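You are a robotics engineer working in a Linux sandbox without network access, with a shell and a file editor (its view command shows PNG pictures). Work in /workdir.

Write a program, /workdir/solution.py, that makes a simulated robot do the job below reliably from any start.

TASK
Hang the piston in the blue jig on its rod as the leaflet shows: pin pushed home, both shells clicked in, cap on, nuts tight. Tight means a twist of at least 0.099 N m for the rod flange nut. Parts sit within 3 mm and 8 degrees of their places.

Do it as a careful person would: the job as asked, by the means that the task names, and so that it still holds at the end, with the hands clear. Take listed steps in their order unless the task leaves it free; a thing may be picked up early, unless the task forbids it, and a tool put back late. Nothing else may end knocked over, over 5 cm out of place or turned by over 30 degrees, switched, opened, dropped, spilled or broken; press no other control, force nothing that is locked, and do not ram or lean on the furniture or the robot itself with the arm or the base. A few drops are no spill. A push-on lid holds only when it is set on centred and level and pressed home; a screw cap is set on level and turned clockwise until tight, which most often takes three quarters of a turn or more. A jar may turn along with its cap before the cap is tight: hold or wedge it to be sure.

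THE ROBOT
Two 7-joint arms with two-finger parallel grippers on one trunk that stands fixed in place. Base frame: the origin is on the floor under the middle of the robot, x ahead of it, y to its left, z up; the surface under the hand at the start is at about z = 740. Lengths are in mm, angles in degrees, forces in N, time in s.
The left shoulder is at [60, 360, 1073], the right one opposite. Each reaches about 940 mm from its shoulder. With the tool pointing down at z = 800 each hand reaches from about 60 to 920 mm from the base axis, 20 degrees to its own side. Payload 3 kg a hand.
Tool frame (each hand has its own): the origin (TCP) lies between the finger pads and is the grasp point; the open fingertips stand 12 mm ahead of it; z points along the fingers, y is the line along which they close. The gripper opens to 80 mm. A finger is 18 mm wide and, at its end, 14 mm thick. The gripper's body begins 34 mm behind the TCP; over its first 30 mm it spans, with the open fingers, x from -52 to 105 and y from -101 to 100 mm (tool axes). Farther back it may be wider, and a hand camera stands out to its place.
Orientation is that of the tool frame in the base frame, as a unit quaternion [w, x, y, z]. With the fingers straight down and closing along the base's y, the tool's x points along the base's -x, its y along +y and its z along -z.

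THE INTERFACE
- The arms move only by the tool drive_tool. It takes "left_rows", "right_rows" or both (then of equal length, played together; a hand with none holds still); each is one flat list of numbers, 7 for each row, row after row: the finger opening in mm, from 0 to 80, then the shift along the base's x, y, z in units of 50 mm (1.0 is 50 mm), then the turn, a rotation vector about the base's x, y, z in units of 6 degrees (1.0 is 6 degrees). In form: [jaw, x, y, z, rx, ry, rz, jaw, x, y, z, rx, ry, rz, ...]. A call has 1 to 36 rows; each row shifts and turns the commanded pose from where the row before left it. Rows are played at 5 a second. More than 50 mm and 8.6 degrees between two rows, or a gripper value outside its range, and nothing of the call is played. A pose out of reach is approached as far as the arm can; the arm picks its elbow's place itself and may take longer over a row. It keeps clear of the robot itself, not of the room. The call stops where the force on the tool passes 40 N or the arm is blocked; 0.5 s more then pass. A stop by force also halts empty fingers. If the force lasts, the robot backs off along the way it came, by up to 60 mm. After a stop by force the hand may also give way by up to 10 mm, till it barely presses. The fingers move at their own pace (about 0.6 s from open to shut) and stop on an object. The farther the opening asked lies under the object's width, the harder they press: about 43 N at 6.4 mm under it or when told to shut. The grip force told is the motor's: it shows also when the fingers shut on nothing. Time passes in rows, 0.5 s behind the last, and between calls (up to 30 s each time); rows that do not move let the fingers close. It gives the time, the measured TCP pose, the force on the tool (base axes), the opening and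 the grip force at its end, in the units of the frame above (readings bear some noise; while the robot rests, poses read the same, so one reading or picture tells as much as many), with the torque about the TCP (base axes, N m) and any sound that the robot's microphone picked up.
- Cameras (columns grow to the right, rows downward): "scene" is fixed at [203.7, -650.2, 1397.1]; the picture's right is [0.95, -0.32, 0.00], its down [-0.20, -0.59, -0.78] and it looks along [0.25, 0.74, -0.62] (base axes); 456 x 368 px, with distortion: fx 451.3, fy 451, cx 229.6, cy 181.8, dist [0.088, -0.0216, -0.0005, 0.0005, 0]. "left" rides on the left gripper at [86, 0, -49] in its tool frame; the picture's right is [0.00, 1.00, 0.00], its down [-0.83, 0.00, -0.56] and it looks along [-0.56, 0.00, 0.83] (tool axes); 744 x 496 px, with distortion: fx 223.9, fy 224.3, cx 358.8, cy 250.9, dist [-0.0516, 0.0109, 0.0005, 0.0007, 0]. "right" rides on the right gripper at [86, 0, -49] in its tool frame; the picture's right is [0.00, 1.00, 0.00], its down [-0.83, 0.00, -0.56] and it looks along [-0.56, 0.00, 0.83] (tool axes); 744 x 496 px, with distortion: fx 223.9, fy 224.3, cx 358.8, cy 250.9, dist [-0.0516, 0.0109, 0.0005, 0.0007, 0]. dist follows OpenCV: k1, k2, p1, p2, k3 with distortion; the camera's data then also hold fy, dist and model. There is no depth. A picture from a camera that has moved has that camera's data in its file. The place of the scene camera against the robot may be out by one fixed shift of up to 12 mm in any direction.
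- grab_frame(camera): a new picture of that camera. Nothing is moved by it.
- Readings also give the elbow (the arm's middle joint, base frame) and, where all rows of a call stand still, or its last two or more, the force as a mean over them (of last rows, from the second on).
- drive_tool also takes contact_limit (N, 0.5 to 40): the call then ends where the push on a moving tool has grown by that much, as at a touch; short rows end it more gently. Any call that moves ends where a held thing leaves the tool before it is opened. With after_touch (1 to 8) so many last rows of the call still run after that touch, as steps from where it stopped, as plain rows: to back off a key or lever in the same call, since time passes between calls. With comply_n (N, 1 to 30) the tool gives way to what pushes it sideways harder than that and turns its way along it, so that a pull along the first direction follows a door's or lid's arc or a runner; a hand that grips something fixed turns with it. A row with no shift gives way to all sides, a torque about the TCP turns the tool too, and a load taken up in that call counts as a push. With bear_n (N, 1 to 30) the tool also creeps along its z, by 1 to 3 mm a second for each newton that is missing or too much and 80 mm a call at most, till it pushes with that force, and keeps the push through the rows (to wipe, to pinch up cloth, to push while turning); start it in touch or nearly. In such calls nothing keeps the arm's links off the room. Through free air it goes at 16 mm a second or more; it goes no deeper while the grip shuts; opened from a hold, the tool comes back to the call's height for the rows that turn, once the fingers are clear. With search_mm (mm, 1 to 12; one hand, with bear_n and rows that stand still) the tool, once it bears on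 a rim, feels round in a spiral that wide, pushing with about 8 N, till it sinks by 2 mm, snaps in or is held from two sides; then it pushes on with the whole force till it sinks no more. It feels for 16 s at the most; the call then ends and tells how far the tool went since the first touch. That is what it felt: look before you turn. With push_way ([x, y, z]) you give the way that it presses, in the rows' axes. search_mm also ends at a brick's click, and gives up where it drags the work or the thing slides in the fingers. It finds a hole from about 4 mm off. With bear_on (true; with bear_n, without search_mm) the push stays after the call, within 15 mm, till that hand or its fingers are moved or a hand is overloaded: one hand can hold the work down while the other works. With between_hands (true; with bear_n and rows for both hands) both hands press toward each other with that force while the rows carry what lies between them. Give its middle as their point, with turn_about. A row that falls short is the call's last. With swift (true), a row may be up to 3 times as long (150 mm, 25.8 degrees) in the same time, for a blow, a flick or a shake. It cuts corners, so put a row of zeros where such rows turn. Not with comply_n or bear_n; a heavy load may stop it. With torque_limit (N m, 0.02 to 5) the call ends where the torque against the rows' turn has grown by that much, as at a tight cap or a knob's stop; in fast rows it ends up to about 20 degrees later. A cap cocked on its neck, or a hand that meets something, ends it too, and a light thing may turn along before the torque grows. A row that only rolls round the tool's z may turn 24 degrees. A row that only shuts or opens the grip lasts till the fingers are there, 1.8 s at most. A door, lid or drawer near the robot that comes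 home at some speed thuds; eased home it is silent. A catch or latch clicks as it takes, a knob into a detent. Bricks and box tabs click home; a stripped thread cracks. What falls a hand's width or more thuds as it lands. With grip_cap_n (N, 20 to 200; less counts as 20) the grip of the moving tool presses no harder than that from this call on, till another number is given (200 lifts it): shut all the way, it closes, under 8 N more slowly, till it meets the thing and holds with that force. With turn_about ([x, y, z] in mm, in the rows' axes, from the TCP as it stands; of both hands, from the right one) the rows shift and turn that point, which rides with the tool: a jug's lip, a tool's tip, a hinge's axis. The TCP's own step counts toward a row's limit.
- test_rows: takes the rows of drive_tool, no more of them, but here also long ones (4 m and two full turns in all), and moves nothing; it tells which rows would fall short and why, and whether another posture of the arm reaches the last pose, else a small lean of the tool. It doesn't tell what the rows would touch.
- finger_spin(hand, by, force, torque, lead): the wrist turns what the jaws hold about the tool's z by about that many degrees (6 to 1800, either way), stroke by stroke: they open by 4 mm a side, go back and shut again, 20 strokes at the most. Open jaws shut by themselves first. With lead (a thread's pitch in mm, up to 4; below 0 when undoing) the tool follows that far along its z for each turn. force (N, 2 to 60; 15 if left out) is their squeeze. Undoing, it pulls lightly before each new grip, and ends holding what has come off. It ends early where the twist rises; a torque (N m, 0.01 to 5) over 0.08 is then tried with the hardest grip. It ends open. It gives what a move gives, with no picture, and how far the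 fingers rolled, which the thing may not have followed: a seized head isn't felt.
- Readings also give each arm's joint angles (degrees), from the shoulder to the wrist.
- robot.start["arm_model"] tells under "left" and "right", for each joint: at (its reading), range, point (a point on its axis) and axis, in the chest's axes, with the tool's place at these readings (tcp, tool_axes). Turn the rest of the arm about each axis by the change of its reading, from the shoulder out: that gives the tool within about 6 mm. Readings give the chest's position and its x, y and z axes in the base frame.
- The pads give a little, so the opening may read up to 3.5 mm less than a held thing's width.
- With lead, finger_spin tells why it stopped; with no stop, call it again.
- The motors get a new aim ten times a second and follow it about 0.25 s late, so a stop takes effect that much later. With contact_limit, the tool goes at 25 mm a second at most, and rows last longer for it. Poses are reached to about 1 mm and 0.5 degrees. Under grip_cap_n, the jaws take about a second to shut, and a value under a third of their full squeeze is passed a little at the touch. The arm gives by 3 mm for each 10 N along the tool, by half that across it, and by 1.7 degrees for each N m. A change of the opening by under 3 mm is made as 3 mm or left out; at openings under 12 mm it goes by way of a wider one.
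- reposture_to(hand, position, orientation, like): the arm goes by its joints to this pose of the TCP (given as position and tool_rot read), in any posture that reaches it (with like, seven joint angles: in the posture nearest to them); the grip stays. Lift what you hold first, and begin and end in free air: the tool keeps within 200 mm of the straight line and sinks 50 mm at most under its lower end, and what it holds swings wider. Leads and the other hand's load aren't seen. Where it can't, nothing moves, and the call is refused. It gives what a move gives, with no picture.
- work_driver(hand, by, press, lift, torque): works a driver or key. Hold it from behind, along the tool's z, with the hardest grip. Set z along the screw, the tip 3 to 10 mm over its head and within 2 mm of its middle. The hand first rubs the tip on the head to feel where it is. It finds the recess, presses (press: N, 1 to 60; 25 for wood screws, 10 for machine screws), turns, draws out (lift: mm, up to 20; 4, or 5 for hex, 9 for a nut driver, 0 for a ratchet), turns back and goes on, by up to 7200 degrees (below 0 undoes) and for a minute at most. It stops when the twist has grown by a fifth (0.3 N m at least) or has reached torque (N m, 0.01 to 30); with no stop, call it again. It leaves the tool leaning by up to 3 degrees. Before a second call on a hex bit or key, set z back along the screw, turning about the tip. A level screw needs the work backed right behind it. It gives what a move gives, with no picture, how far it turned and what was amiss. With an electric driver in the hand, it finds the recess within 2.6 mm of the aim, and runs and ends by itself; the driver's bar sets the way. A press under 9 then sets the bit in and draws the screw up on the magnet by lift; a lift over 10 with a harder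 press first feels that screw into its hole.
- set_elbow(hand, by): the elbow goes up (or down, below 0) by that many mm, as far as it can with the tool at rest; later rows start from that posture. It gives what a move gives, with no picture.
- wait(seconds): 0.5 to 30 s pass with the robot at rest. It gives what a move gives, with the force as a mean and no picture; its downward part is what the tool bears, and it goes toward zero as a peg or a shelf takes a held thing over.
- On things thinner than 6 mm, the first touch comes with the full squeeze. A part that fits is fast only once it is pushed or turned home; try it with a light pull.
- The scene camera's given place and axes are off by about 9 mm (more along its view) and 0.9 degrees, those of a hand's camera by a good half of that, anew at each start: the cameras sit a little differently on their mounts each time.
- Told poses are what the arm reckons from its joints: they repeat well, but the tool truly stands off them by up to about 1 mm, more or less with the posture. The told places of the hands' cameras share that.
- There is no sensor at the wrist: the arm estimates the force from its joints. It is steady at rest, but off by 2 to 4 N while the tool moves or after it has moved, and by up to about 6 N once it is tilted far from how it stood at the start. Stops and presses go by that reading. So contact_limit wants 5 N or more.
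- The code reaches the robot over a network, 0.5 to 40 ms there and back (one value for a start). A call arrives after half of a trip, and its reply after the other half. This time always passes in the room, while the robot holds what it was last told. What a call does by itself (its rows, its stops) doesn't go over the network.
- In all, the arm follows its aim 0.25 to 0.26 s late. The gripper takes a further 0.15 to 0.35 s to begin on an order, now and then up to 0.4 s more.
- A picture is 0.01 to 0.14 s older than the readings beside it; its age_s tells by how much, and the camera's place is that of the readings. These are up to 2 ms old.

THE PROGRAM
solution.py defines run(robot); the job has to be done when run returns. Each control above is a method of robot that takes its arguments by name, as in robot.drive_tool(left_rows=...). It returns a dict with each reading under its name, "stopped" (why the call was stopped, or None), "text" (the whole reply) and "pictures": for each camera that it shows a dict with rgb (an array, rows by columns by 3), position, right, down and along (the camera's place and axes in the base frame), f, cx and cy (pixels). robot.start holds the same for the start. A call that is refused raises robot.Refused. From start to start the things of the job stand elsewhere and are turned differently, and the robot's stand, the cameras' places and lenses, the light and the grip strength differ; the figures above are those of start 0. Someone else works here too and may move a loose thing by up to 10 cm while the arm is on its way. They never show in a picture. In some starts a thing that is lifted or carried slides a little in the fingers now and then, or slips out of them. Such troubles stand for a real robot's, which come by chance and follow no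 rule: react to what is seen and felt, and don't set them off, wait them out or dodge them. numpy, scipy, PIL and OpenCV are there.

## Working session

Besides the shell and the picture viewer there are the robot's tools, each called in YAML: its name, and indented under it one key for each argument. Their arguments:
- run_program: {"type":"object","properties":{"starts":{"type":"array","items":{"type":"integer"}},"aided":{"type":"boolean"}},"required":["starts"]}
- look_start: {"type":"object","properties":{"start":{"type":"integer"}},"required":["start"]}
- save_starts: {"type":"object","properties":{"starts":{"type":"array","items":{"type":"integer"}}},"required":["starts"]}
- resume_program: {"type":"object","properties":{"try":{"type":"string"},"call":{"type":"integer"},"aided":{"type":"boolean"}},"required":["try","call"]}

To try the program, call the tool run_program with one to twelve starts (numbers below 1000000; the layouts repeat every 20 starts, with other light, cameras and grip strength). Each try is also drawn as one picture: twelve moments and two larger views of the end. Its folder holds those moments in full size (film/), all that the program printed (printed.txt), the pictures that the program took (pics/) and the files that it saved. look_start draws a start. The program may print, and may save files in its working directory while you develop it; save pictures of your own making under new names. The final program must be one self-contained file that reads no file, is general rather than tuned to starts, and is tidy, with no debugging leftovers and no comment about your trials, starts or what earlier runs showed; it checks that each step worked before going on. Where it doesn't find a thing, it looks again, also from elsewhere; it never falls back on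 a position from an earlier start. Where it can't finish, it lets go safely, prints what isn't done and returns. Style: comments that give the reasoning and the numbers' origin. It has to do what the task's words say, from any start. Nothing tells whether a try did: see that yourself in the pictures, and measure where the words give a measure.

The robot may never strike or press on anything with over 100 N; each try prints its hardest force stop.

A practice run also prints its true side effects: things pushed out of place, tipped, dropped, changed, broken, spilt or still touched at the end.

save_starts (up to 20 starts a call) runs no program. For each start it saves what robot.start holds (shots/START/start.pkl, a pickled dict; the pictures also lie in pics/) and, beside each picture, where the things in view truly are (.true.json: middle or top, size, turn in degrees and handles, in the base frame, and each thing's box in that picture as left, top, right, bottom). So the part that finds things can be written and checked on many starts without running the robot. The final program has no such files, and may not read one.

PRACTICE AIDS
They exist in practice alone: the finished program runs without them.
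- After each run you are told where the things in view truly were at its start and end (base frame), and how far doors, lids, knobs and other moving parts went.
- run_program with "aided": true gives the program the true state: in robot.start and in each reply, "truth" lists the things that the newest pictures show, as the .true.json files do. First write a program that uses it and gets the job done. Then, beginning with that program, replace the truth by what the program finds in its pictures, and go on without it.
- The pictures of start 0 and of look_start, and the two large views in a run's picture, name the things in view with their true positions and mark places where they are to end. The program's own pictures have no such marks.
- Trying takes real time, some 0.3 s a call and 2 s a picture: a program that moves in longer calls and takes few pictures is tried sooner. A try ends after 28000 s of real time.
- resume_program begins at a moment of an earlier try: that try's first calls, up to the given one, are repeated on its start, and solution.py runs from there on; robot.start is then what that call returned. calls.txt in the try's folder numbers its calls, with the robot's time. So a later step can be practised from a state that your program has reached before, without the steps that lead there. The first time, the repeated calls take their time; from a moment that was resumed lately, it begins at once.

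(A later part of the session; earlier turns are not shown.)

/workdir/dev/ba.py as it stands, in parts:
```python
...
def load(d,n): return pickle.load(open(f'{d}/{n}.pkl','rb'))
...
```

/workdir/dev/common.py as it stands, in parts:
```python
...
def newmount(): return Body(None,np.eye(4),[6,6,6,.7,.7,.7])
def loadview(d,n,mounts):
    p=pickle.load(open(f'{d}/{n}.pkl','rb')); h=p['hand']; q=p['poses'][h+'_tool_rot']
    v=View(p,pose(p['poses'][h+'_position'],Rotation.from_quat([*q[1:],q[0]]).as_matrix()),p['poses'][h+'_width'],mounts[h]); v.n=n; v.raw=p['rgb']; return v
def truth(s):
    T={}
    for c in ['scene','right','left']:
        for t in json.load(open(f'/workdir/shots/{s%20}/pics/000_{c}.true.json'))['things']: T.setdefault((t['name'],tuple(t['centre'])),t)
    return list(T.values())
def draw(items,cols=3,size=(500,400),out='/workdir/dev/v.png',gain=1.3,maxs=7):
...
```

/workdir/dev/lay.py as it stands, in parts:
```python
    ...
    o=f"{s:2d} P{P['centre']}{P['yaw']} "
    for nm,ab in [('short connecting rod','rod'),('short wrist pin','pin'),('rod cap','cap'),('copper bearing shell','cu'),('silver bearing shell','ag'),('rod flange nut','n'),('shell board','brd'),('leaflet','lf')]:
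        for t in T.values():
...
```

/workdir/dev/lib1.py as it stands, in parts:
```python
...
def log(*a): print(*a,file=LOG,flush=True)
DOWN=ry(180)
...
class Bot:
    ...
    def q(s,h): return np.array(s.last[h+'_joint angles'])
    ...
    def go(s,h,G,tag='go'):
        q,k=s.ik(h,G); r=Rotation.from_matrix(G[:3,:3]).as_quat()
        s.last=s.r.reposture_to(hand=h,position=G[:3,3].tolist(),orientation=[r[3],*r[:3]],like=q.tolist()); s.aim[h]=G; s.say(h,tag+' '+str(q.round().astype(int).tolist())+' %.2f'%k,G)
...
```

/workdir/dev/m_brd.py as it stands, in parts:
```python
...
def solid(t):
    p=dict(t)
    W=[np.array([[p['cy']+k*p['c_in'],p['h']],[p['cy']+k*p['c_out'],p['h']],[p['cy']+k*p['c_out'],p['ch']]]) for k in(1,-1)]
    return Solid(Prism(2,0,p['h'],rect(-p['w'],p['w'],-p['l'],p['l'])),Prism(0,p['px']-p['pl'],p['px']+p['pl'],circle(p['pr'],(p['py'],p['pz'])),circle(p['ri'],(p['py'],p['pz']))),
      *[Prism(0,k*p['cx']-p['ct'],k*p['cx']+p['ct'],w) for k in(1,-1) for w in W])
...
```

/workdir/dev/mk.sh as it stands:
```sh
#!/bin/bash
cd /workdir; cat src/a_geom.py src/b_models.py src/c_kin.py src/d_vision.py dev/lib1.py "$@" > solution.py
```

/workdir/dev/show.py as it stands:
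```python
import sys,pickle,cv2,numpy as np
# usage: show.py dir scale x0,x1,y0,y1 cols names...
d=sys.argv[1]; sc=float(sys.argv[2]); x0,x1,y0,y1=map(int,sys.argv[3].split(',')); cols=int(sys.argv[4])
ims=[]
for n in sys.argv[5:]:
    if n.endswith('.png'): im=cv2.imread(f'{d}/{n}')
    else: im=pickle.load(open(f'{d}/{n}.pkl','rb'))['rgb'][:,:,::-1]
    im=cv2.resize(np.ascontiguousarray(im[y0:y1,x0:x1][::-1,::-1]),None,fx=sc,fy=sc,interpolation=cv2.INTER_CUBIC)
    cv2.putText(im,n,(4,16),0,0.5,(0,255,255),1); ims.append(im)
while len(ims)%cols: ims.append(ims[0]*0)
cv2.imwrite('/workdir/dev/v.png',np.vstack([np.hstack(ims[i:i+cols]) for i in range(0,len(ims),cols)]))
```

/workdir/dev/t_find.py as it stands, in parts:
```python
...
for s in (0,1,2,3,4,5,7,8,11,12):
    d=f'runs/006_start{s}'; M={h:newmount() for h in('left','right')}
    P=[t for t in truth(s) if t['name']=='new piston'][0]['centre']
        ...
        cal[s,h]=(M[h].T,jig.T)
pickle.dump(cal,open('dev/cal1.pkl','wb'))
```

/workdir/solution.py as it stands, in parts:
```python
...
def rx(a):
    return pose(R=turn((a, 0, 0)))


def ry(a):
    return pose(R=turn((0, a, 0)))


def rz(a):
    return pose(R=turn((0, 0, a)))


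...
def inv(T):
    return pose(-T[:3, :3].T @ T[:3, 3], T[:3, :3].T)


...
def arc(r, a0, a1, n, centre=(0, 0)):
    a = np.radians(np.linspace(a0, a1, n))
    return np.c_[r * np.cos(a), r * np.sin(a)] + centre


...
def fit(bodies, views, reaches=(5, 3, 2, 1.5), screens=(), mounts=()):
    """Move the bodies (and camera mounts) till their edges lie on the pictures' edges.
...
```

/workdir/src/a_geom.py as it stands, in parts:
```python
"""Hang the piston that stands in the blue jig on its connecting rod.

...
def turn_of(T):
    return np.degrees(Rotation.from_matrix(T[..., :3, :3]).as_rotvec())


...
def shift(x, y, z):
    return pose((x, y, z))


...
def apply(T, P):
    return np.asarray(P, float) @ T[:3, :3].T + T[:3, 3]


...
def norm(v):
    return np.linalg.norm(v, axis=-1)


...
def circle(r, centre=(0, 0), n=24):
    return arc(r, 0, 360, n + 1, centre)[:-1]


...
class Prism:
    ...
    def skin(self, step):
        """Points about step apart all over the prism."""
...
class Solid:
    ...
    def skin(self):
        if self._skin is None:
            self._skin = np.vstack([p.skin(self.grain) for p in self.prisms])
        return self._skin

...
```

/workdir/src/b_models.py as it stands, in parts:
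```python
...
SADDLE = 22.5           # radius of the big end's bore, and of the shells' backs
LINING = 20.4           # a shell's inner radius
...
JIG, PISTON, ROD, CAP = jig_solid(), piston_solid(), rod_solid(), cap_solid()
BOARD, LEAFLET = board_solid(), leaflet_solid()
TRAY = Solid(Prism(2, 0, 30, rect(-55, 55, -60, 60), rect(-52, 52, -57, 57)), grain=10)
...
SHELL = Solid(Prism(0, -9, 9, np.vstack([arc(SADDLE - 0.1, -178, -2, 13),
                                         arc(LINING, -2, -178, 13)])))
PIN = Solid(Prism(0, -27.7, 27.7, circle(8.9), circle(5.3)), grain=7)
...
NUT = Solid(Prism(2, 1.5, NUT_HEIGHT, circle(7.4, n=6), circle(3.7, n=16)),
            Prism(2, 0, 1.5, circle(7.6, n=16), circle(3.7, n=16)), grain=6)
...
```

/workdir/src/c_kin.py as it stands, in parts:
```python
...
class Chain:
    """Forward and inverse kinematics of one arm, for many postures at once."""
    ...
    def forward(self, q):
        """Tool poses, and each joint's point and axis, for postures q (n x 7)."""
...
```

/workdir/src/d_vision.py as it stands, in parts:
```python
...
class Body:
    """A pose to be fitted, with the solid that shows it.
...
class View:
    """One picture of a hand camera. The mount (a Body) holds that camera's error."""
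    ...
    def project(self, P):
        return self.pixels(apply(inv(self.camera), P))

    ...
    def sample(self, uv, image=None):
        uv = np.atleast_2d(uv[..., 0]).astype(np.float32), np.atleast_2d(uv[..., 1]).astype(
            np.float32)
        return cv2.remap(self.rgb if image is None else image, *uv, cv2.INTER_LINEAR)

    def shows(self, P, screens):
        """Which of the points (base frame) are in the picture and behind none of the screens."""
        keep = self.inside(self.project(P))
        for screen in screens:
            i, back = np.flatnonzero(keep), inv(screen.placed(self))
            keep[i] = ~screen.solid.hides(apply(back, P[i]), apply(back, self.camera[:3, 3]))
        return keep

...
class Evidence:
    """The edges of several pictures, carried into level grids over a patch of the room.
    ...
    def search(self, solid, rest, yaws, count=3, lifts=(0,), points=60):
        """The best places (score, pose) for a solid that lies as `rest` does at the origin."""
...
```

```bash
cd /workdir && cat > dev/t_parts.py <<'E'
from common import *
cal=pickle.load(open('dev/cal1.pkl','rb'))
def grounded(solid,R): return shift(0,0,-apply(R,solid.skin)[:,2].min())@R
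LEVEL=[4,4,.4,.3,.3,10]
def colour(b,views,scr):
    out=[]
    P=np.c_[np.zeros(18),np.vstack([arc(SADDLE,-160,-20,9),arc(LINING,-160,-20,9)])]
    for v in views:
        W=apply(b.T,P); k=v.shows(W,[b,v.hand,*scr])
        if k.any():
            c=v.sample(v.project(W[k]))[0]; out+=list((c[:,0]-c[:,2])/(c.sum(1)+20))
    return np.median(out) if out else 0
for s in map(int,sys.argv[1:]):
    d=f'runs/006_start{s}'; M={h:newmount() for h in('left','right')}
    for h in M: M[h].T=cal[s,h][0]
    J=cal[s,'left'][1].copy(); J[2,3]=740
    V=[loadview(d,h[0]+str(i),M) for i in range(5) for h in M]
    scr=[Body(JIG,J),Body(PISTON,J@shift(0,0,43))]
    TR=truth(s); t=time.time(); print('START',s)
    def rep(name,bs,tn,extra=''):
        tt=np.array([t['centre'] for t in TR if t['name'].endswith(tn)]+[[0,0,0]])
        def err(b):
            W=apply(b.T,b.solid.skin); c=apply(b.T,(b.solid.skin.min(0)+b.solid.skin.max(0))/2); return norm(tt[:,:2]-c[:2]).min()
        print('  %-7s'%name,' '.join('[%.2f>%.2f e%.0f%s]'%(b.s0,b.score,err(b),getattr(b,'x','')) for b in bs),'%.1fs'%(time.time()-t))
    def find(ev,solid,rest,yaws,count,prior=LEVEL,reaches=(4,2.5,1.5),**k):
        out=[]
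        for sc,T in ev.search(solid,rest,yaws,count,**k):
            b=fit([Body(solid,T,prior,pivot=solid.a.mean(0))],V,reaches,screens=scr); b.s0=sc; out.append(b)
        return sorted(out,key=lambda b:-b.score)
    ev=Evidence([loadview(d,'first',M)]+V,J[:3,3]+(180,0,0),(150,200),4.0,scr)
    bs=find(ev,LEAFLET,np.eye(4),range(-30,31,2),3,reaches=(5,3,2)); rep('leaflet',bs,'leaflet'); scr.append(bs[0]); print('        ',(inv(J)@bs[0].T)[:2,3],turn_of(bs[0].T)[2])
    ev=Evidence(V,J[:3,3]+(-20,-100,0),(260,440),2.5,scr)
    bs=find(ev,TRAY,np.eye(4),range(0,180,4),3); rep('tray',bs,'tray'); scr.append(bs[0])
    bs=find(ev,BOARD,np.eye(4),range(0,360,3),3,points=90); rep('board',bs,'board'); board=bs[0]
    bs=find(ev,ROD,grounded(ROD,ry(90)),range(0,360,3),3,points=90); rep('rod',bs,'connecting rod'); scr.append(bs[0])
    ev=Evidence(V,J[:3,3]+(-20,-50,0),(260,360),1.5,scr)
    bs=find(ev,CAP,grounded(CAP,rx(180)),range(0,180,4),3); rep('cap',bs,'rod cap'); cap=bs[0]
    bs=find(ev,PIN,shift(0,0,17),range(0,180,5),3); rep('pin',bs,'wrist pin'); pin=bs[0]
    scr+=[cap,pin]
    ev=Evidence(V,J[:3,3]+(-20,-50,0),(260,360),1.5,scr)
    bs=find(ev,SHELL,grounded(SHELL,ry(90)),range(0,360,8),5)
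    for b in bs: b.x=' c%.2f'%colour(b,V,scr)
    rep('shell',bs,'shell')
    bs=find(ev,NUT,np.eye(4),(0,20,40),5); rep('nut',bs,'nut')
E
python3 dev/t_parts.py 0 1 2 3 4 5 7 8 11 12
```

```text
START 0
  leaflet [0.22>0.85 e1] [0.19>0.63 e110] [0.19>0.57 e108] 0.7s
         [203.35   9.08] 7.641137214546702
  tray    [0.28>0.39 e2] [0.14>0.23 e24] [0.15>0.12 e266] 1.7s
  board   [0.27>0.54 e2] [0.14>0.32 e71] [0.16>0.28 e40] 3.0s
  rod     [0.32>0.59 e1] [0.13>0.17 e29] [0.13>0.12 e341] 4.1s
  cap     [0.26>0.64 e1] [0.13>0.14 e196] [0.12>0.13 e203] 8.5s
  pin     [0.29>0.31 e2] [0.20>0.30 e84] [0.27>0.29 e8] 9.9s
  shell   [0.40>0.54 e1 c0.25] [0.33>0.43 e1 c0.02] [0.24>0.21 e85 c0.03] [0.23>0.20 e218 c0.03] [0.20>0.12 e187 c0.02] 13.1s
  nut     [0.23>0.42 e0] [0.19>0.40 e0] [0.11>0.21 e270] [0.13>0.15 e27] [0.11>0.13 e244] 13.8s
START 1
  leaflet [0.26>0.74 e957] [0.23>0.63 e965] [0.20>0.61 e964] 0.7s
         [211.28 -35.97] 0.6214328133863127
  tray    [0.29>0.47 e2] [0.12>0.12 e276] [0.15>0.12 e232] 1.7s
  board   [0.31>0.57 e2] [0.15>0.32 e29] [0.16>0.31 e38] 2.9s
  rod     [0.30>0.48 e1] [0.12>0.16 e56] [0.13>0.11 e310] 3.8s
  cap     [0.24>0.60 e1] [0.13>0.16 e152] [0.13>0.15 e147] 7.9s
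  pin     [0.34>0.32 e1] [0.28>0.24 e9] [0.17>0.22 e87] 9.5s
  shell   [0.44>0.66 e2 c0.26] [0.28>0.49 e2 c0.02] [0.23>0.20 e135 c0.03] [0.20>0.15 e354 c0.02] [0.20>0.13 e120 c0.13] 12.5s
  nut     [0.19>0.48 e1] [0.16>0.35 e2] [0.11>0.19 e156] [0.11>0.14 e165] [0.12>0.11 e87] 13.1s
START 2
  leaflet [0.23>0.52 e108] [0.26>0.49 e8] [0.25>0.45 e108] 0.6s
         [ 159.79 -112.57] 0.884208123084724
  tray    [0.28>0.49 e2] [0.13>0.14 e242] [0.13>0.11 e242] 1.6s
  board   [0.27>0.52 e1] [0.15>0.25 e36] [0.16>0.15 e71] 2.7s
  rod     [0.30>0.50 e1] [0.14>0.20 e20] [0.14>0.16 e28] 3.7s
  cap     [0.24>0.52 e0] [0.14>0.14 e281] [0.15>0.13 e271] 7.5s
  pin     [0.28>0.24 e13] [0.34>0.23 e5] [0.29>0.21 e7] 8.7s
  shell   [0.45>0.60 e0 c0.31] [0.30>0.51 e1 c0.05] [0.22>0.26 e292 c0.03] [0.23>0.18 e171 c0.15] [0.23>0.17 e120 c0.09] 11.7s
  nut     [0.23>0.45 e2] [0.19>0.40 e2] [0.11>0.18 e62] [0.11>0.13 e77] [0.12>0.10 e331] 12.3s
START 3
  leaflet [0.24>0.76 e1] [0.21>0.62 e110] [0.22>0.61 e108] 0.6s
         [160.82 -38.87] -6.621460197259656
  tray    [0.28>0.49 e1] [0.15>0.29 e23] [0.15>0.13 e253] 1.5s
  board   [0.27>0.48 e1] [0.16>0.26 e37] [0.15>0.13 e75] 2.7s
  rod     [0.34>0.47 e1] [0.14>0.14 e57] [0.15>0.14 e28] 3.6s
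  cap     [0.23>0.63 e1] [0.14>0.16 e428] [0.15>0.13 e419] 7.2s
  pin     [0.35>0.28 e2] [0.31>0.26 e10] [0.14>0.10 e42] 8.3s
  shell   [0.33>0.50 e1 c0.06] [0.40>0.45 e1 c0.30] [0.21>0.16 e138 c0.16] [0.19>0.15 e155 c0.06] [0.21>0.14 e121 c0.13] 11.2s
  nut     [0.21>0.47 e1] [0.17>0.44 e1] [0.12>0.21 e118] [0.13>0.18 e211] [0.12>0.15 e49] 11.8s
START 4
  leaflet [0.27>0.86 e1027] [0.21>0.68 e1051] [0.20>0.62 e1017] 0.7s
         [182.03 -35.39] -12.132432496934985
  tray    [0.28>0.39 e1] [0.15>0.24 e25] [0.14>0.12 e207] 1.6s
  board   [0.26>0.50 e2] [0.15>0.28 e41] [0.14>0.28 e29] 2.8s
  rod     [0.38>0.52 e0] [0.15>0.18 e27] [0.15>0.14 e56] 4.0s
  cap     [0.31>0.60 e0] [0.13>0.24 e16] [0.14>0.20 e61] 7.9s
  pin     [0.32>0.25 e3] [0.17>0.20 e83] [0.16>0.17 e28] 9.1s
  shell   [0.40>0.50 e1 c0.25] [0.30>0.45 e2 c0.03] [0.21>0.15 e63 c0.04] [0.20>0.14 e79 c0.13] [0.20>0.12 e48 c0.02] 12.4s
  nut     [0.24>0.46 e1] [0.20>0.38 e0] [0.13>0.19 e53] [0.16>0.14 e267] [0.14>0.10 e287] 13.0s
START 5
  leaflet [0.27>0.79 e2] [0.21>0.59 e110] [0.23>0.57 e110] 0.6s
         [201.22 -39.22] 4.192407746734568
  tray    [0.29>0.47 e1] [0.18>0.19 e17] [0.15>0.16 e275] 1.6s
  board   [0.31>0.56 e1] [0.16>0.33 e70] [0.17>0.27 e40] 2.8s
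  rod     [0.30>0.55 e1] [0.13>0.15 e27] [0.14>0.12 e240] 3.7s
  cap     [0.28>0.65 e1] [0.16>0.16 e316] [0.16>0.16 e310] 7.5s
  pin     [0.34>0.32 e3] [0.31>0.25 e10] [0.16>0.19 e232] 8.6s
  shell   [0.41>0.66 e1 c0.37] [0.33>0.62 e1 c0.08] [0.20>0.19 e132 c0.18] [0.20>0.15 e275 c0.08] [0.21>0.15 e308 c0.08] 11.7s
  nut     [0.20>0.55 e1] [0.15>0.46 e1] [0.11>0.19 e206] [0.12>0.16 e301] [0.13>0.15 e261] 12.3s
START 7
  leaflet [0.26>0.84 e0] [0.22>0.63 e108] [0.20>0.58 e108] 0.6s
         [188.33 -17.78] 4.844443226899543
  tray    [0.28>0.46 e2] [0.17>0.20 e28] [0.14>0.13 e217] 1.6s
  board   [0.28>0.58 e2] [0.16>0.32 e40] [0.14>0.21 e49] 2.7s
  rod     [0.36>0.64 e0] [0.16>0.23 e21] [0.15>0.21 e29] 3.6s
  cap     [0.28>0.70 e0] [0.13>0.19 e212] [0.13>0.15 e189] 7.4s
  pin     [0.32>0.34 e1] [0.20>0.27 e29] [0.19>0.24 e86] 8.5s
  shell   [0.43>0.61 e1 c0.27] [0.39>0.56 e1 c0.01] [0.25>0.22 e61 c0.01] [0.22>0.19 e84 c0.11] [0.21>0.14 e225 c0.01] 11.6s
  nut     [0.25>0.51 e1] [0.20>0.42 e1] [0.12>0.17 e55] [0.11>0.13 e282] [0.10>0.09 e344] 12.1s
START 8
  leaflet [0.22>0.86 e954] [0.17>0.67 e956] [0.20>0.60 e965] 0.6s
         [206.96 -59.72] -6.483175365178048
  tray    [0.29>0.49 e1] [0.13>0.15 e238] [0.15>0.13 e202] 1.6s
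  board   [0.30>0.63 e0] [0.17>0.38 e70] [0.18>0.34 e40] 2.9s
  rod     [0.33>0.61 e1] [0.13>0.16 e55] [0.14>0.14 e383] 3.9s
  cap     [0.30>0.66 e0] [0.13>0.46 e60] [0.12>0.28 e222] 8.2s
  pin     [0.31>0.36 e1] [0.29>0.32 e9] [0.19>0.23 e29] 9.4s
  shell   [0.42>0.67 e1 c0.27] [0.34>0.54 e0 c0.05] [0.27>0.20 e134 c0.06] [0.22>0.18 e128 c0.15] [0.19>0.13 e93 c0.05] 12.5s
  nut     [0.18>0.48 e1] [0.20>0.47 e1] [0.14>0.23 e55] [0.13>0.16 e265] [0.12>0.13 e63] 13.2s
START 11
  leaflet [0.23>0.70 e1] [0.19>0.50 e107] [0.19>0.47 e43] 0.8s
         [225.27  20.03] -1.5919401003835163
  tray    [0.28>0.51 e1] [0.16>0.19 e19] [0.15>0.14 e234] 1.7s
  board   [0.29>0.50 e1] [0.16>0.24 e40] [0.15>0.20 e51] 3.0s
  rod     [0.36>0.49 e2] [0.14>0.16 e22] [0.15>0.16 e28] 3.9s
  cap     [0.28>0.59 e1] [0.15>0.24 e60] [0.15>0.15 e118] 7.9s
  pin     [0.35>0.33 e3] [0.30>0.31 e8] [0.20>0.17 e27] 9.0s
  shell   [0.39>0.57 e2 c0.28] [0.36>0.52 e1 c0.03] [0.23>0.18 e68 c0.06] [0.23>0.17 e124 c0.05] [0.19>0.13 e316 c0.03] 12.1s
  nut     [0.21>0.48 e1] [0.23>0.46 e1] [0.13>0.19 e88] [0.12>0.14 e228] [0.12>0.10 e155] 12.7s
START 12
  leaflet [0.23>0.75 e1] [0.19>0.68 e108] [0.19>0.52 e109] 0.7s
         [129.71  66.21] -7.340514648241565
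  tray    [0.28>0.46 e2] [0.16>0.18 e27] [0.15>0.13 e233] 1.6s
  board   [0.29>0.52 e1] [0.16>0.30 e23] [0.16>0.28 e41] 2.7s
  rod     [0.36>0.59 e1] [0.15>0.18 e28] [0.15>0.17 e58] 3.5s
  cap     [0.27>0.65 e0] [0.15>0.21 e386] [0.15>0.14 e403] 7.2s
  pin     [0.31>0.33 e7] [0.37>0.33 e4] [0.25>0.22 e13] 8.3s
  shell   [0.28>0.54 e1 c0.04] [0.24>0.25 e4 c0.17] [0.24>0.19 e80 c0.05] [0.24>0.18 e108 c0.14] [0.22>0.18 e127 c0.06] 11.3s
  nut     [0.23>0.51 e1] [0.18>0.46 e1] [0.10>0.20 e191] [0.11>0.17 e207] [0.12>0.12 e140] 11.9s
```

```bash
cd /workdir && ls runs/003_start0 runs/004_start0 runs/009_start0 runs/010_start0 | tr '\n' ' '; cat > dev/t_pin.py <<'E'
from common import *
cal=pickle.load(open('dev/cal1.pkl','rb'))
items=[]
for s in (0,2,12):
    d=f'runs/006_start{s}'; M={h:newmount() for h in('left','right')}
    for h in M: M[h].T=cal[s,h][0]
    t=[t for t in truth(s) if t['name'].endswith('wrist pin')][0]
    b=Body(PIN,shift(*t['centre'])@rz(t['yaw']+90))
    for n in('r0','r2','r3','r4'): items.append((loadview(d,n,M),[b]))
draw(items,cols=4,size=(400,330))
E
python3 dev/t_pin.py
```

```text
runs/003_start0: ag.pkl ag_b.pkl calls.txt cap.pkl cap_b.pkl cu.pkl cu_b.pkl film film.png jig_front.pkl jig_front2.pkl jig_front3.pkl jig_side.pkl jig_top.pkl nut.pkl nut_b.pkl nut_c.pkl pics pin.pkl pin_b.pkl pin_c.pkl printed.txt rod.pkl rod_b.pkl solution.py top.pkl  runs/004_start0: ag.pkl ag_b.pkl calls.txt cap.pkl cap_b.pkl film film.png g0.pkl g1.pkl g2.pkl g2r.pkl g3.pkl j0.pkl j1.pkl j2.pkl j3.pkl j4.pkl j5.pkl j6.pkl j7.pkl pics printed.txt rod.pkl rod_a.pkl rod_b.pkl rod_c.pkl solution.py  runs/009_start0: calls.txt film film.png log.txt p0.pkl p1.pkl p2.pkl p3.pkl p4.pkl p5.pkl pics printed.txt solution.py  runs/010_start0: calls.txt film film.png log.txt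 pics printed.txt q0.pkl q1.pkl q2.pkl q3.pkl q4.pkl solution.py 
```

View /workdir/dev/v.png

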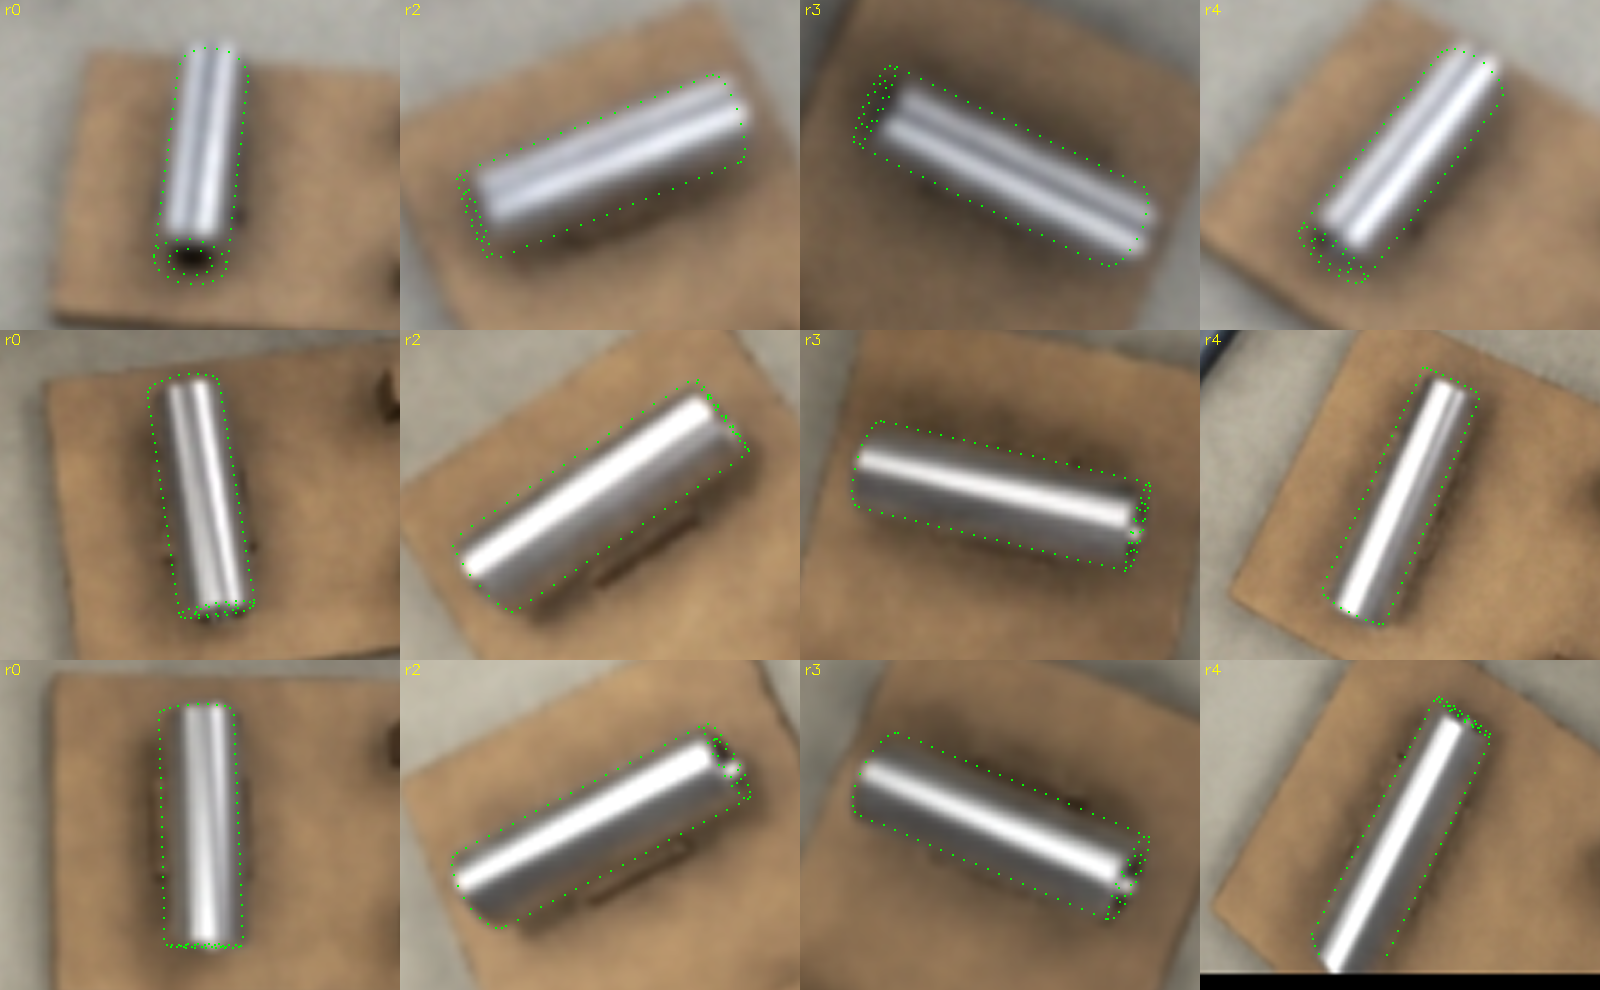

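```bash
cd /workdir && python3 dev/show.py runs/009_start0 2.2 230,490,150,410 3 p0 p1 p2 p3 p4 p5; cat dev/e9.py dev/e10.py
```

```text
J=shift(500,0,783)
def push(b):
    h='right'
    b.grip(h,28)
    b.by(h,(-30,0,0))
    b.things('pin','rod','piston',cam=h)
    b.snap('q0',h)
    b.grip(h,0)
    G=J@shift(-13.3,0,6.9)@ry(180-27)
    b.move(h,shift(-52,0,0)@G)
    b.move(h,shift(-24,0,0)@G,contact_limit=8,step=2); b.note()
    b.things('pin','rod','piston',cam=h)
    b.move(h,shift(-20,0,0)@G,contact_limit=25,step=1); b.note()
    b.things('pin','rod','piston',cam=h)
    b.snap('q1',h)
    b.by(h,(-15,0,0))
    b.things('pin','rod','piston',cam=h)
    b.snap('q2',h)
    b.grip(h,60)
    b.snap('q3',h)
    b.by(h,(-20,0,25))
    b.snap('q4',h)
def run(robot):
    b=Bot(robot); b.jaw['left']=32; b.jaw['right']=0
    push(b)
J=shift(500,0,783)
def tip(b,h,S,W,name):
    # S: shell on edge (x down); W: work spot x,y,yaw
    G=shift(-10,0,-3)@ry(90)@rz(180)
    if (S@G)[0,0]>0.3: G=G@rz(180)
    b.move(h,shift(0,0,200)@S@G,jaw=58)
    b.move(h,shift(0,0,20)@S@G)
    b.snap(name+'0',h)
    b.move(h,S@G,contact_limit=8)
    b.grip(h,0)
    b.by(h,(0,0,40))
    b.snap(name+'1',h)
    S=shift(W[0],W[1],749)@rz(W[2])@ry(90)
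    b.move(h,shift(0,0,40)@S@G)
    b.move(h,shift(0,0,0.5)@S@G,contact_limit=8)
    b.grip(h,54)
    G=shift(-13,0,-1)@ry(90+48)
    b.move(h,S@G)
    b.things('shell',cam=h)
    b.grip(h,0)
    b.snap(name+'2',h)
    b.by(h,(0,0,25))
    S=shift(W[0],W[1],762.5)@rz(W[2])@ry(16)
    b.move(h,shift(0,0,15)@S@G)
    b.snap(name+'3',h)
    b.things('shell',cam=h)
    b.move(h,shift(0,0,1.5)@S@G,contact_limit=6,step=3)
    b.things('shell',cam=h)
    b.grip(h,54)
    for i in range(4): b.things('shell',cam=h); b.last=b.r.wait(seconds=0.5)
    b.move(h,shift(W[0],W[1],830)@rz(W[2])@DOWN)
    b.snap(name+'4',h)
    b.things('shell',cam=h)
def run(robot):
    b=Bot(robot); b.jaw['left']=32; b.jaw['right']=60
    b.by('right',(-20,-60,120)); b.go('right',shift(450,-280,980)@DOWN)
    tip(b,'right',shift(577.4,-310.7,749)@rz(-54.8)@ry(90),(440,-270,0),'c')
```

View /workdir/dev/v.png

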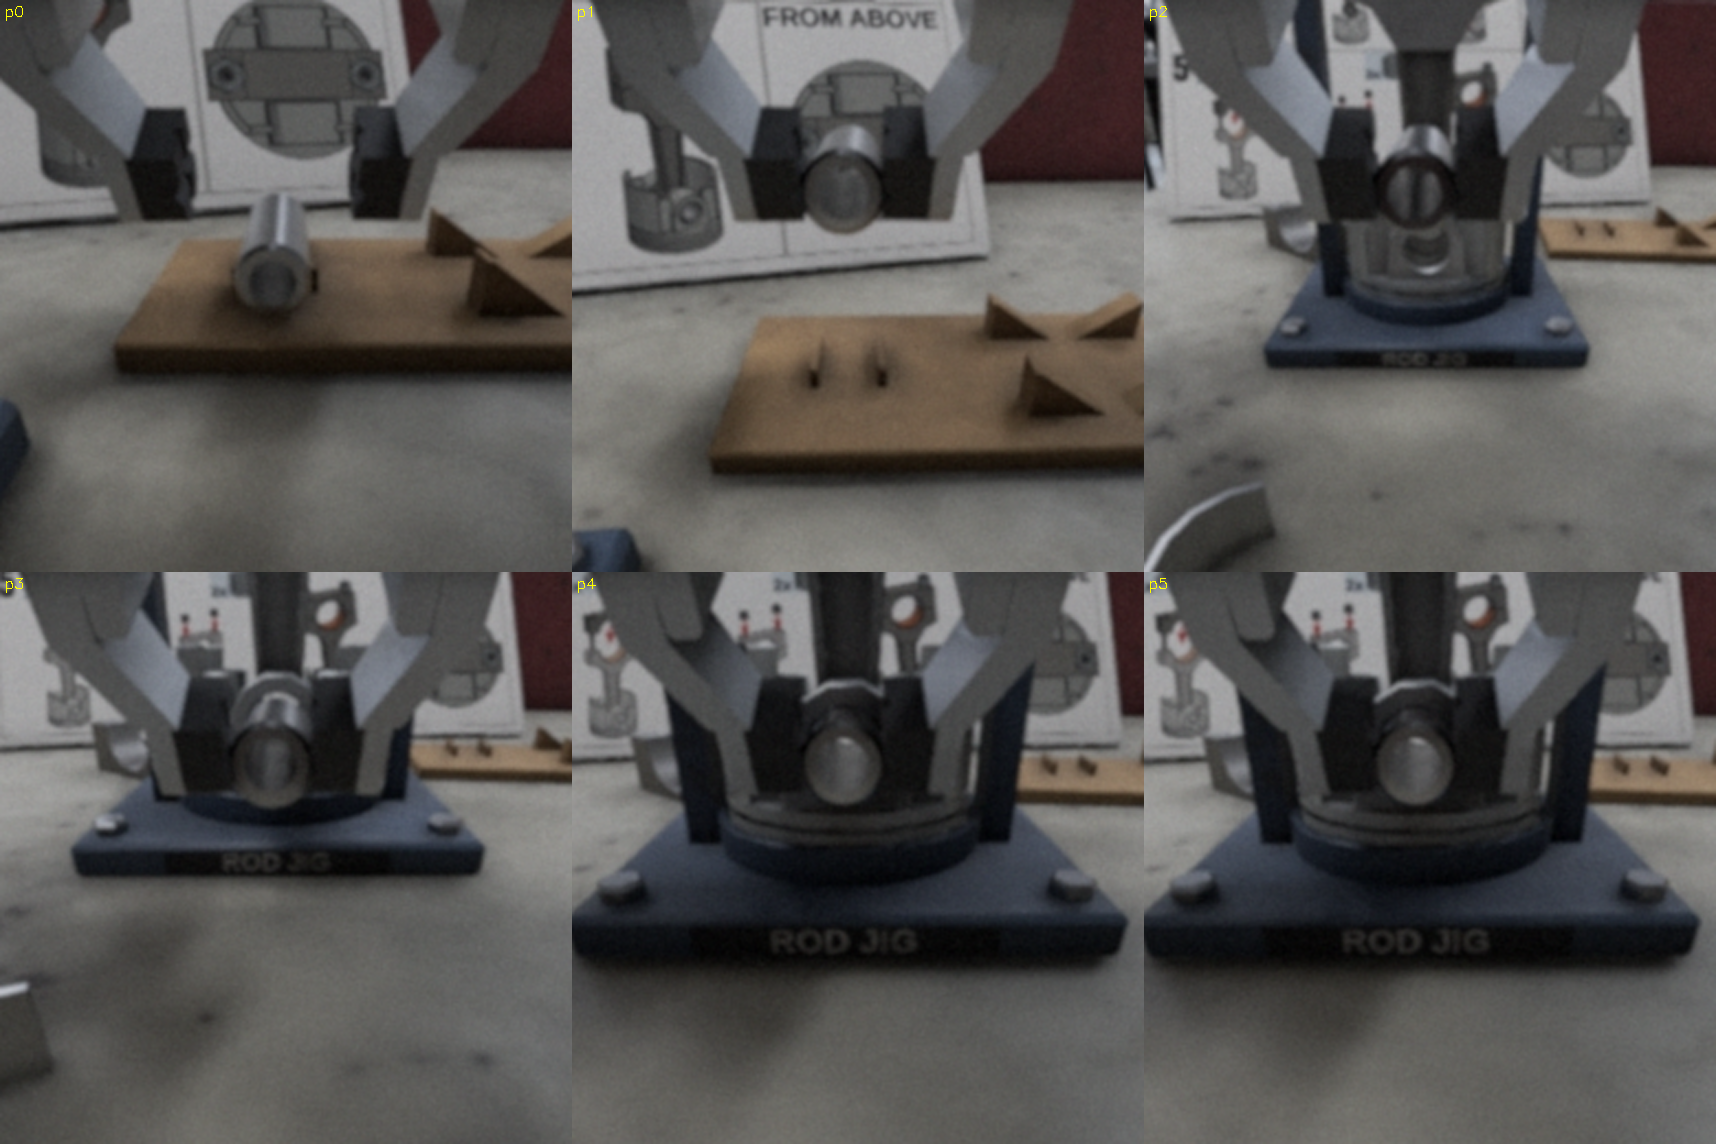

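```bash
cd /workdir && cat > dev/e17.py <<'E'
def run(robot):
    b=Bot(robot)
    log(robot.start.keys()); 
    t=robot.test_rows(left_rows=[80,0,0,-1,0,0,0]*3); log({k:v for k,v in t.items() if k!='pictures'})
    t=robot.test_rows(left_rows=[80,12,0,-1,0,0,0]*2); log({k:v for k,v in t.items() if k!='pictures'})
    q0=b.q('right')
    G=shift(380,-100,960)@rz(150)@ry(40)@DOWN
    b.go('right',G); log(b.last['text'])
    pickle.dump((q0,b.q('right')),open('q.pkl','wb'))
E
dev/mk.sh dev/e17.py
```

```text
(no output)
```

run_program:
  starts: [0]
  aided: true

```text
start 0: the program ran to its end; ended at 3 s after 3 calls; force stops 0; side effects: none; picture: runs/018_start0/film.png
truly, at the start (base frame, mm): short connecting rod middle [406.0, 174.0, 751.0], turned -149.0 degrees; short wrist pin middle [614.0, -113.0, 757.0], turned -96.0 degrees; rod cap middle [593.0, 78.0, 754.0], turned -42.0 degrees; copper bearing shell middle [570.0, -300.0, 749.0], turned 143.0 degrees; silver bearing shell middle [342.0, 44.0, 749.0], turned 119.0 degrees; rod flange nut middle [326.0, -141.0, 746.0], turned -169.0 degrees; rod flange nut middle [453.0, -159.0, 746.0], turned -152.0 degrees; shell board middle [610.0, -153.0, 751.0], turned 174.0 degrees; leaflet middle [798.0, 22.0, 873.0], turned -82.0 degrees; new piston middle [500.0, 0.0, 779.0], turned -180.0 degrees; scrap tray middle [530.0, -430.0, 755.0], turned -90.0 degrees
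truly, at the end (base frame, mm): short connecting rod middle [406.0, 174.0, 751.0], turned -149.0 degrees; short wrist pin middle [614.0, -113.0, 757.0], turned -96.0 degrees; rod cap middle [593.0, 78.0, 754.0], turned -42.0 degrees; copper bearing shell middle [570.0, -300.0, 749.0], turned 143.0 degrees; silver bearing shell middle [342.0, 44.0, 749.0], turned 119.0 degrees; rod flange nut middle [326.0, -141.0, 746.0], turned -169.0 degrees; rod flange nut middle [453.0, -159.0, 746.0], turned -152.0 degrees; new piston middle [500.0, 0.0, 779.0], turned -180.0 degrees; shell board middle [610.0, -153.0, 751.0], turned 174.0 degrees; scrap tray middle [530.0, -430.0, 755.0], turned -90.0 degrees; leaflet middle [798.0, 22.0, 873.0], turned -82.0 degrees
```

```bash
cd /workdir && cat runs/018_start0/log.txt runs/018_start0/calls.txt; ls runs/018_start0/film; python3 - <<'E'
import sys; sys.path.insert(0,'dev')
from common import *
st=pickle.load(open('shots/0/start.pkl','rb'))
ch=Chain(st['arm_model']['right'],shift(0,0,1073))
q0,q1=pickle.load(open('runs/018_start0/q.pkl','rb'))
T,pts,_=ch.forward(np.linspace(q0,q1,30))
print(T[::3,:3,3])
p=st['pictures']['scene']; v=View(p,np.eye(4),80,newmount())
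ims=[]
for f in sorted(glob.glob('runs/018_start0/film/*.png'))[:12]:
    im=cv2.imread(f); s=im.shape[1]/456
    for u in v.project(T[:,:3,3]): cv2.circle(im,tuple((u*s).round().astype(int)),2,(0,255,0),-1)
    for u in v.project(np.linspace(T[0,:3,3],T[-1,:3,3],20)): cv2.circle(im,tuple((u*s).round().astype(int)),1,(0,0,255),-1)
    ims.append(im)
print(im.shape,len(ims))
while len(ims)%4: ims.append(im*0)
cv2.imwrite('dev/v.png',np.vstack([np.hstack(ims[i:i+4]) for i in range(0,len(ims),4)]))
E
```

```text
dict_keys(['stopped', 'text', 'time', 'left_position', 'left_tool_rot', 'left_wrist_force', 'left_ft_torque', 'left_width', 'left_grasp_force', 'left_joint angles', 'left_elbow', 'right_position', 'right_tool_rot', 'right_wrist_force', 'right_ft_torque', 'right_width', 'right_grasp_force', 'right_joint angles', 'right_elbow', 'chest position', 'chest axes', 'truth', 'pictures', 'arm_model'])
{'stopped': None, 'text': 'every row is in reach', 'every row is in reach': '', 'truth': [{'name': 'short connecting rod', 'centre': [406.0, 174.0, 751.0], 'size': [22.0, 77.0, 164.0], 'yaw': -149.0, 'tilt': 90, 'foot_top_z': [740.0, 762.0]}, {'name': 'short wrist pin', 'centre': [614.0, -113.0, 757.0], 'size': [18.0, 18.0, 56.0], 'yaw': -96.0, 'tilt': 90, 'foot_top_z': [748.0, 766.0]}, {'name': 'rod cap', 'centre': [593.0, 78.0, 754.0], 'size': [22.0, 77.0, 28.0], 'yaw': -42.0, 'tilt': 0, 'foot_top_z': [740.0, 768.0]}, {'name': 'copper bearing shell', 'centre': [570.0, -300.0, 749.0], 'size': [18.0, 45.0, 22.0], 'yaw': 143.0, 'tilt': 90, 'foot_top_z': [740.0, 758.0]}, {'name': 'silver bearing shell', 'centre': [342.0, 44.0, 749.0], 'size': [18.0, 45.0, 22.0], 'yaw': 119.0, 'tilt': 90, 'foot_top_z': [740.0, 758.0]}, {'name': 'rod flange nut', 'centre': [326.0, -141.0, 746.0], 'size':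 [13.0, 15.0, 12.0], 'yaw': -169.0, 'tilt': 0, 'foot_top_z': [740.0, 752.0]}, {'name': 'rod flange nut', 'centre': [453.0, -159.0, 746.0], 'size': [13.0, 15.0, 12.0], 'yaw': -152.0, 'tilt': 0, 'foot_top_z': [740.0, 752.0]}, {'name': 'shell board', 'centre': [610.0, -153.0, 751.0], 'size': [80.0, 150.0, 22.0], 'yaw': 174.0, 'tilt': 0, 'foot_top_z': [740.0, 762.0]}, {'name': 'leaflet', 'centre': [798.0, 22.0, 873.0], 'size': [420.0, 193.0, 265.0], 'yaw': -82.0, 'tilt': 0, 'foot_top_z': [740.0, 1005.0]}, {'name': 'new piston', 'centre': [500.0, 0.0, 779.0], 'size': [72.0, 72.0, 54.0], 'yaw': -180.0, 'tilt': 0, 'foot_top_z': [752.0, 806.0]}, {'name': 'scrap tray', 'centre': [530.0, -430.0, 755.0], 'size': [120.0, 110.0, 30.0], 'yaw': -90.0, 'tilt': 0, 'foot_top_z': [740.0, 770.0]}]}
{'stopped': None, 'text': 'left hand would fall short: row 1, 2 (row 1: the arm is stretched; short by 254.0 mm and 0.0 degrees; no clear posture reaches the last pose from here)', 'left hand would fall short': 'row 1, 2 (row 1: the arm is stretched; short by 254.0 mm and 0.0 degrees; no clear posture reaches the last pose from here)', 'truth': [{'name': 'short connecting rod', 'centre': [406.0, 174.0, 751.0], 'size': [22.0, 77.0, 164.0], 'yaw': -149.0, 'tilt': 90, 'foot_top_z': [740.0, 762.0]}, {'name': 'short wrist pin', 'centre': [614.0, -113.0, 757.0], 'size': [18.0, 18.0, 56.0], 'yaw': -96.0, 'tilt': 90, 'foot_top_z': [748.0, 766.0]}, {'name': 'rod cap', 'centre': [593.0, 78.0, 754.0], 'size': [22.0, 77.0, 28.0], 'yaw': -42.0, 'tilt': 0, 'foot_top_z': [740.0, 768.0]}, {'name': 'copper bearing shell', 'centre': [570.0, -300.0, 749.0], 'size': [18.0, 45.0, 22.0], 'yaw': 143.0, 'tilt': 90, 'foot_top_z': [740.0, 758.0]}, {'name': 'silver bearing shell', 'centre': [342.0, 44.0, 749.0], 'size': [18.0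, 45.0, 22.0], 'yaw': 119.0, 'tilt': 90, 'foot_top_z': [740.0, 758.0]}, {'name': 'rod flange nut', 'centre': [326.0, -141.0, 746.0], 'size': [13.0, 15.0, 12.0], 'yaw': -169.0, 'tilt': 0, 'foot_top_z': [740.0, 752.0]}, {'name': 'rod flange nut', 'centre': [453.0, -159.0, 746.0], 'size': [13.0, 15.0, 12.0], 'yaw': -152.0, 'tilt': 0, 'foot_top_z': [740.0, 752.0]}, {'name': 'shell board', 'centre': [610.0, -153.0, 751.0], 'size': [80.0, 150.0, 22.0], 'yaw': 174.0, 'tilt': 0, 'foot_top_z': [740.0, 762.0]}, {'name': 'leaflet', 'centre': [798.0, 22.0, 873.0], 'size': [420.0, 193.0, 265.0], 'yaw': -82.0, 'tilt': 0, 'foot_top_z': [740.0, 1005.0]}, {'name': 'new piston', 'centre': [500.0, 0.0, 779.0], 'size': [72.0, 72.0, 54.0], 'yaw': -180.0, 'tilt': 0, 'foot_top_z': [752.0, 806.0]}, {'name': 'scrap tray', 'centre': [530.0, -430.0, 755.0], 'size': [120.0, 110.0, 30.0], 'yaw': -90.0, 'tilt': 0, 'foot_top_z': [740.0, 770.0]}]}
 go [33, -13, 17, 154, -55, 45, -58] 0.79 r [380.0, -100.1, 960.1] err [0.0, -0.1, 0.1] 0.5 F [0.1, -0.7, 1.2] M [0.18, 0.09, 0.08] w 80.0 0.0 J [33, -13, 17, 154, -55, 45, -58] t 2.6  
time: 2.6
left_position: [494.8, 236.0, 1044.4]
left_tool_rot: [0.0, 0.0, 1.0, 0.0]
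left_wrist_force: [-0.5, 0.4, -0.4]
left_ft_torque: [0.02, -0.04, 0.13]
left_width: 80.0
left_grasp_force: 0.0
left_joint angles: [7.1, -14.8, 8.5, 138.9, 2.6, 55.7, 13.8]
left_elbow: [57.1, 348.2, 1399.0]
right_position: [380.0, -100.1, 960.1]
right_tool_rot: [0.088, 0.908, -0.239, 0.331]
right_wrist_force: [0.1, -0.7, 1.2]
right_ft_torque: [0.18, 0.09, 0.08]
right_width: 80.0
right_grasp_force: 0.0
right_joint angles: [33.3, -13.1, 17.0, 154.3, -54.9, 45.2, -57.8]
right_elbow: [50.9, -336.9, 1399.0]
chest position: [-0.1, -0.1, 1073.0]
chest axes: [[1.0, 0.0, 0.0], [0.0, 1.0, 0.0001], [0.0, -0.0001, 1.0]]
1 0.1 s test_rows
2 0.1 s test_rows
3 2.6 s reposture_to
00_0s.png
01_0s.png
02_0s.png
03_0s.png
04_0s.png
05_0s.png
06_3s.png
07_3s.png
08_3s.png
09_3s.png
10_3s.png
11_3s.png
[[ 632.09 -177.62 1014.19]
 [ 605.77 -162.24 1008.59]
 [ 579.34 -148.5  1003.33]
 [ 552.89 -136.4   998.29]
 [ 526.47 -125.94  993.32]
 [ 500.13 -117.12  988.28]
 [ 473.9  -110.    983.03]
 [ 447.85 -104.65  977.43]
 [ 422.03 -101.18  971.36]
 [ 396.55  -99.72  964.69]]
(400, 640, 3) 12
```

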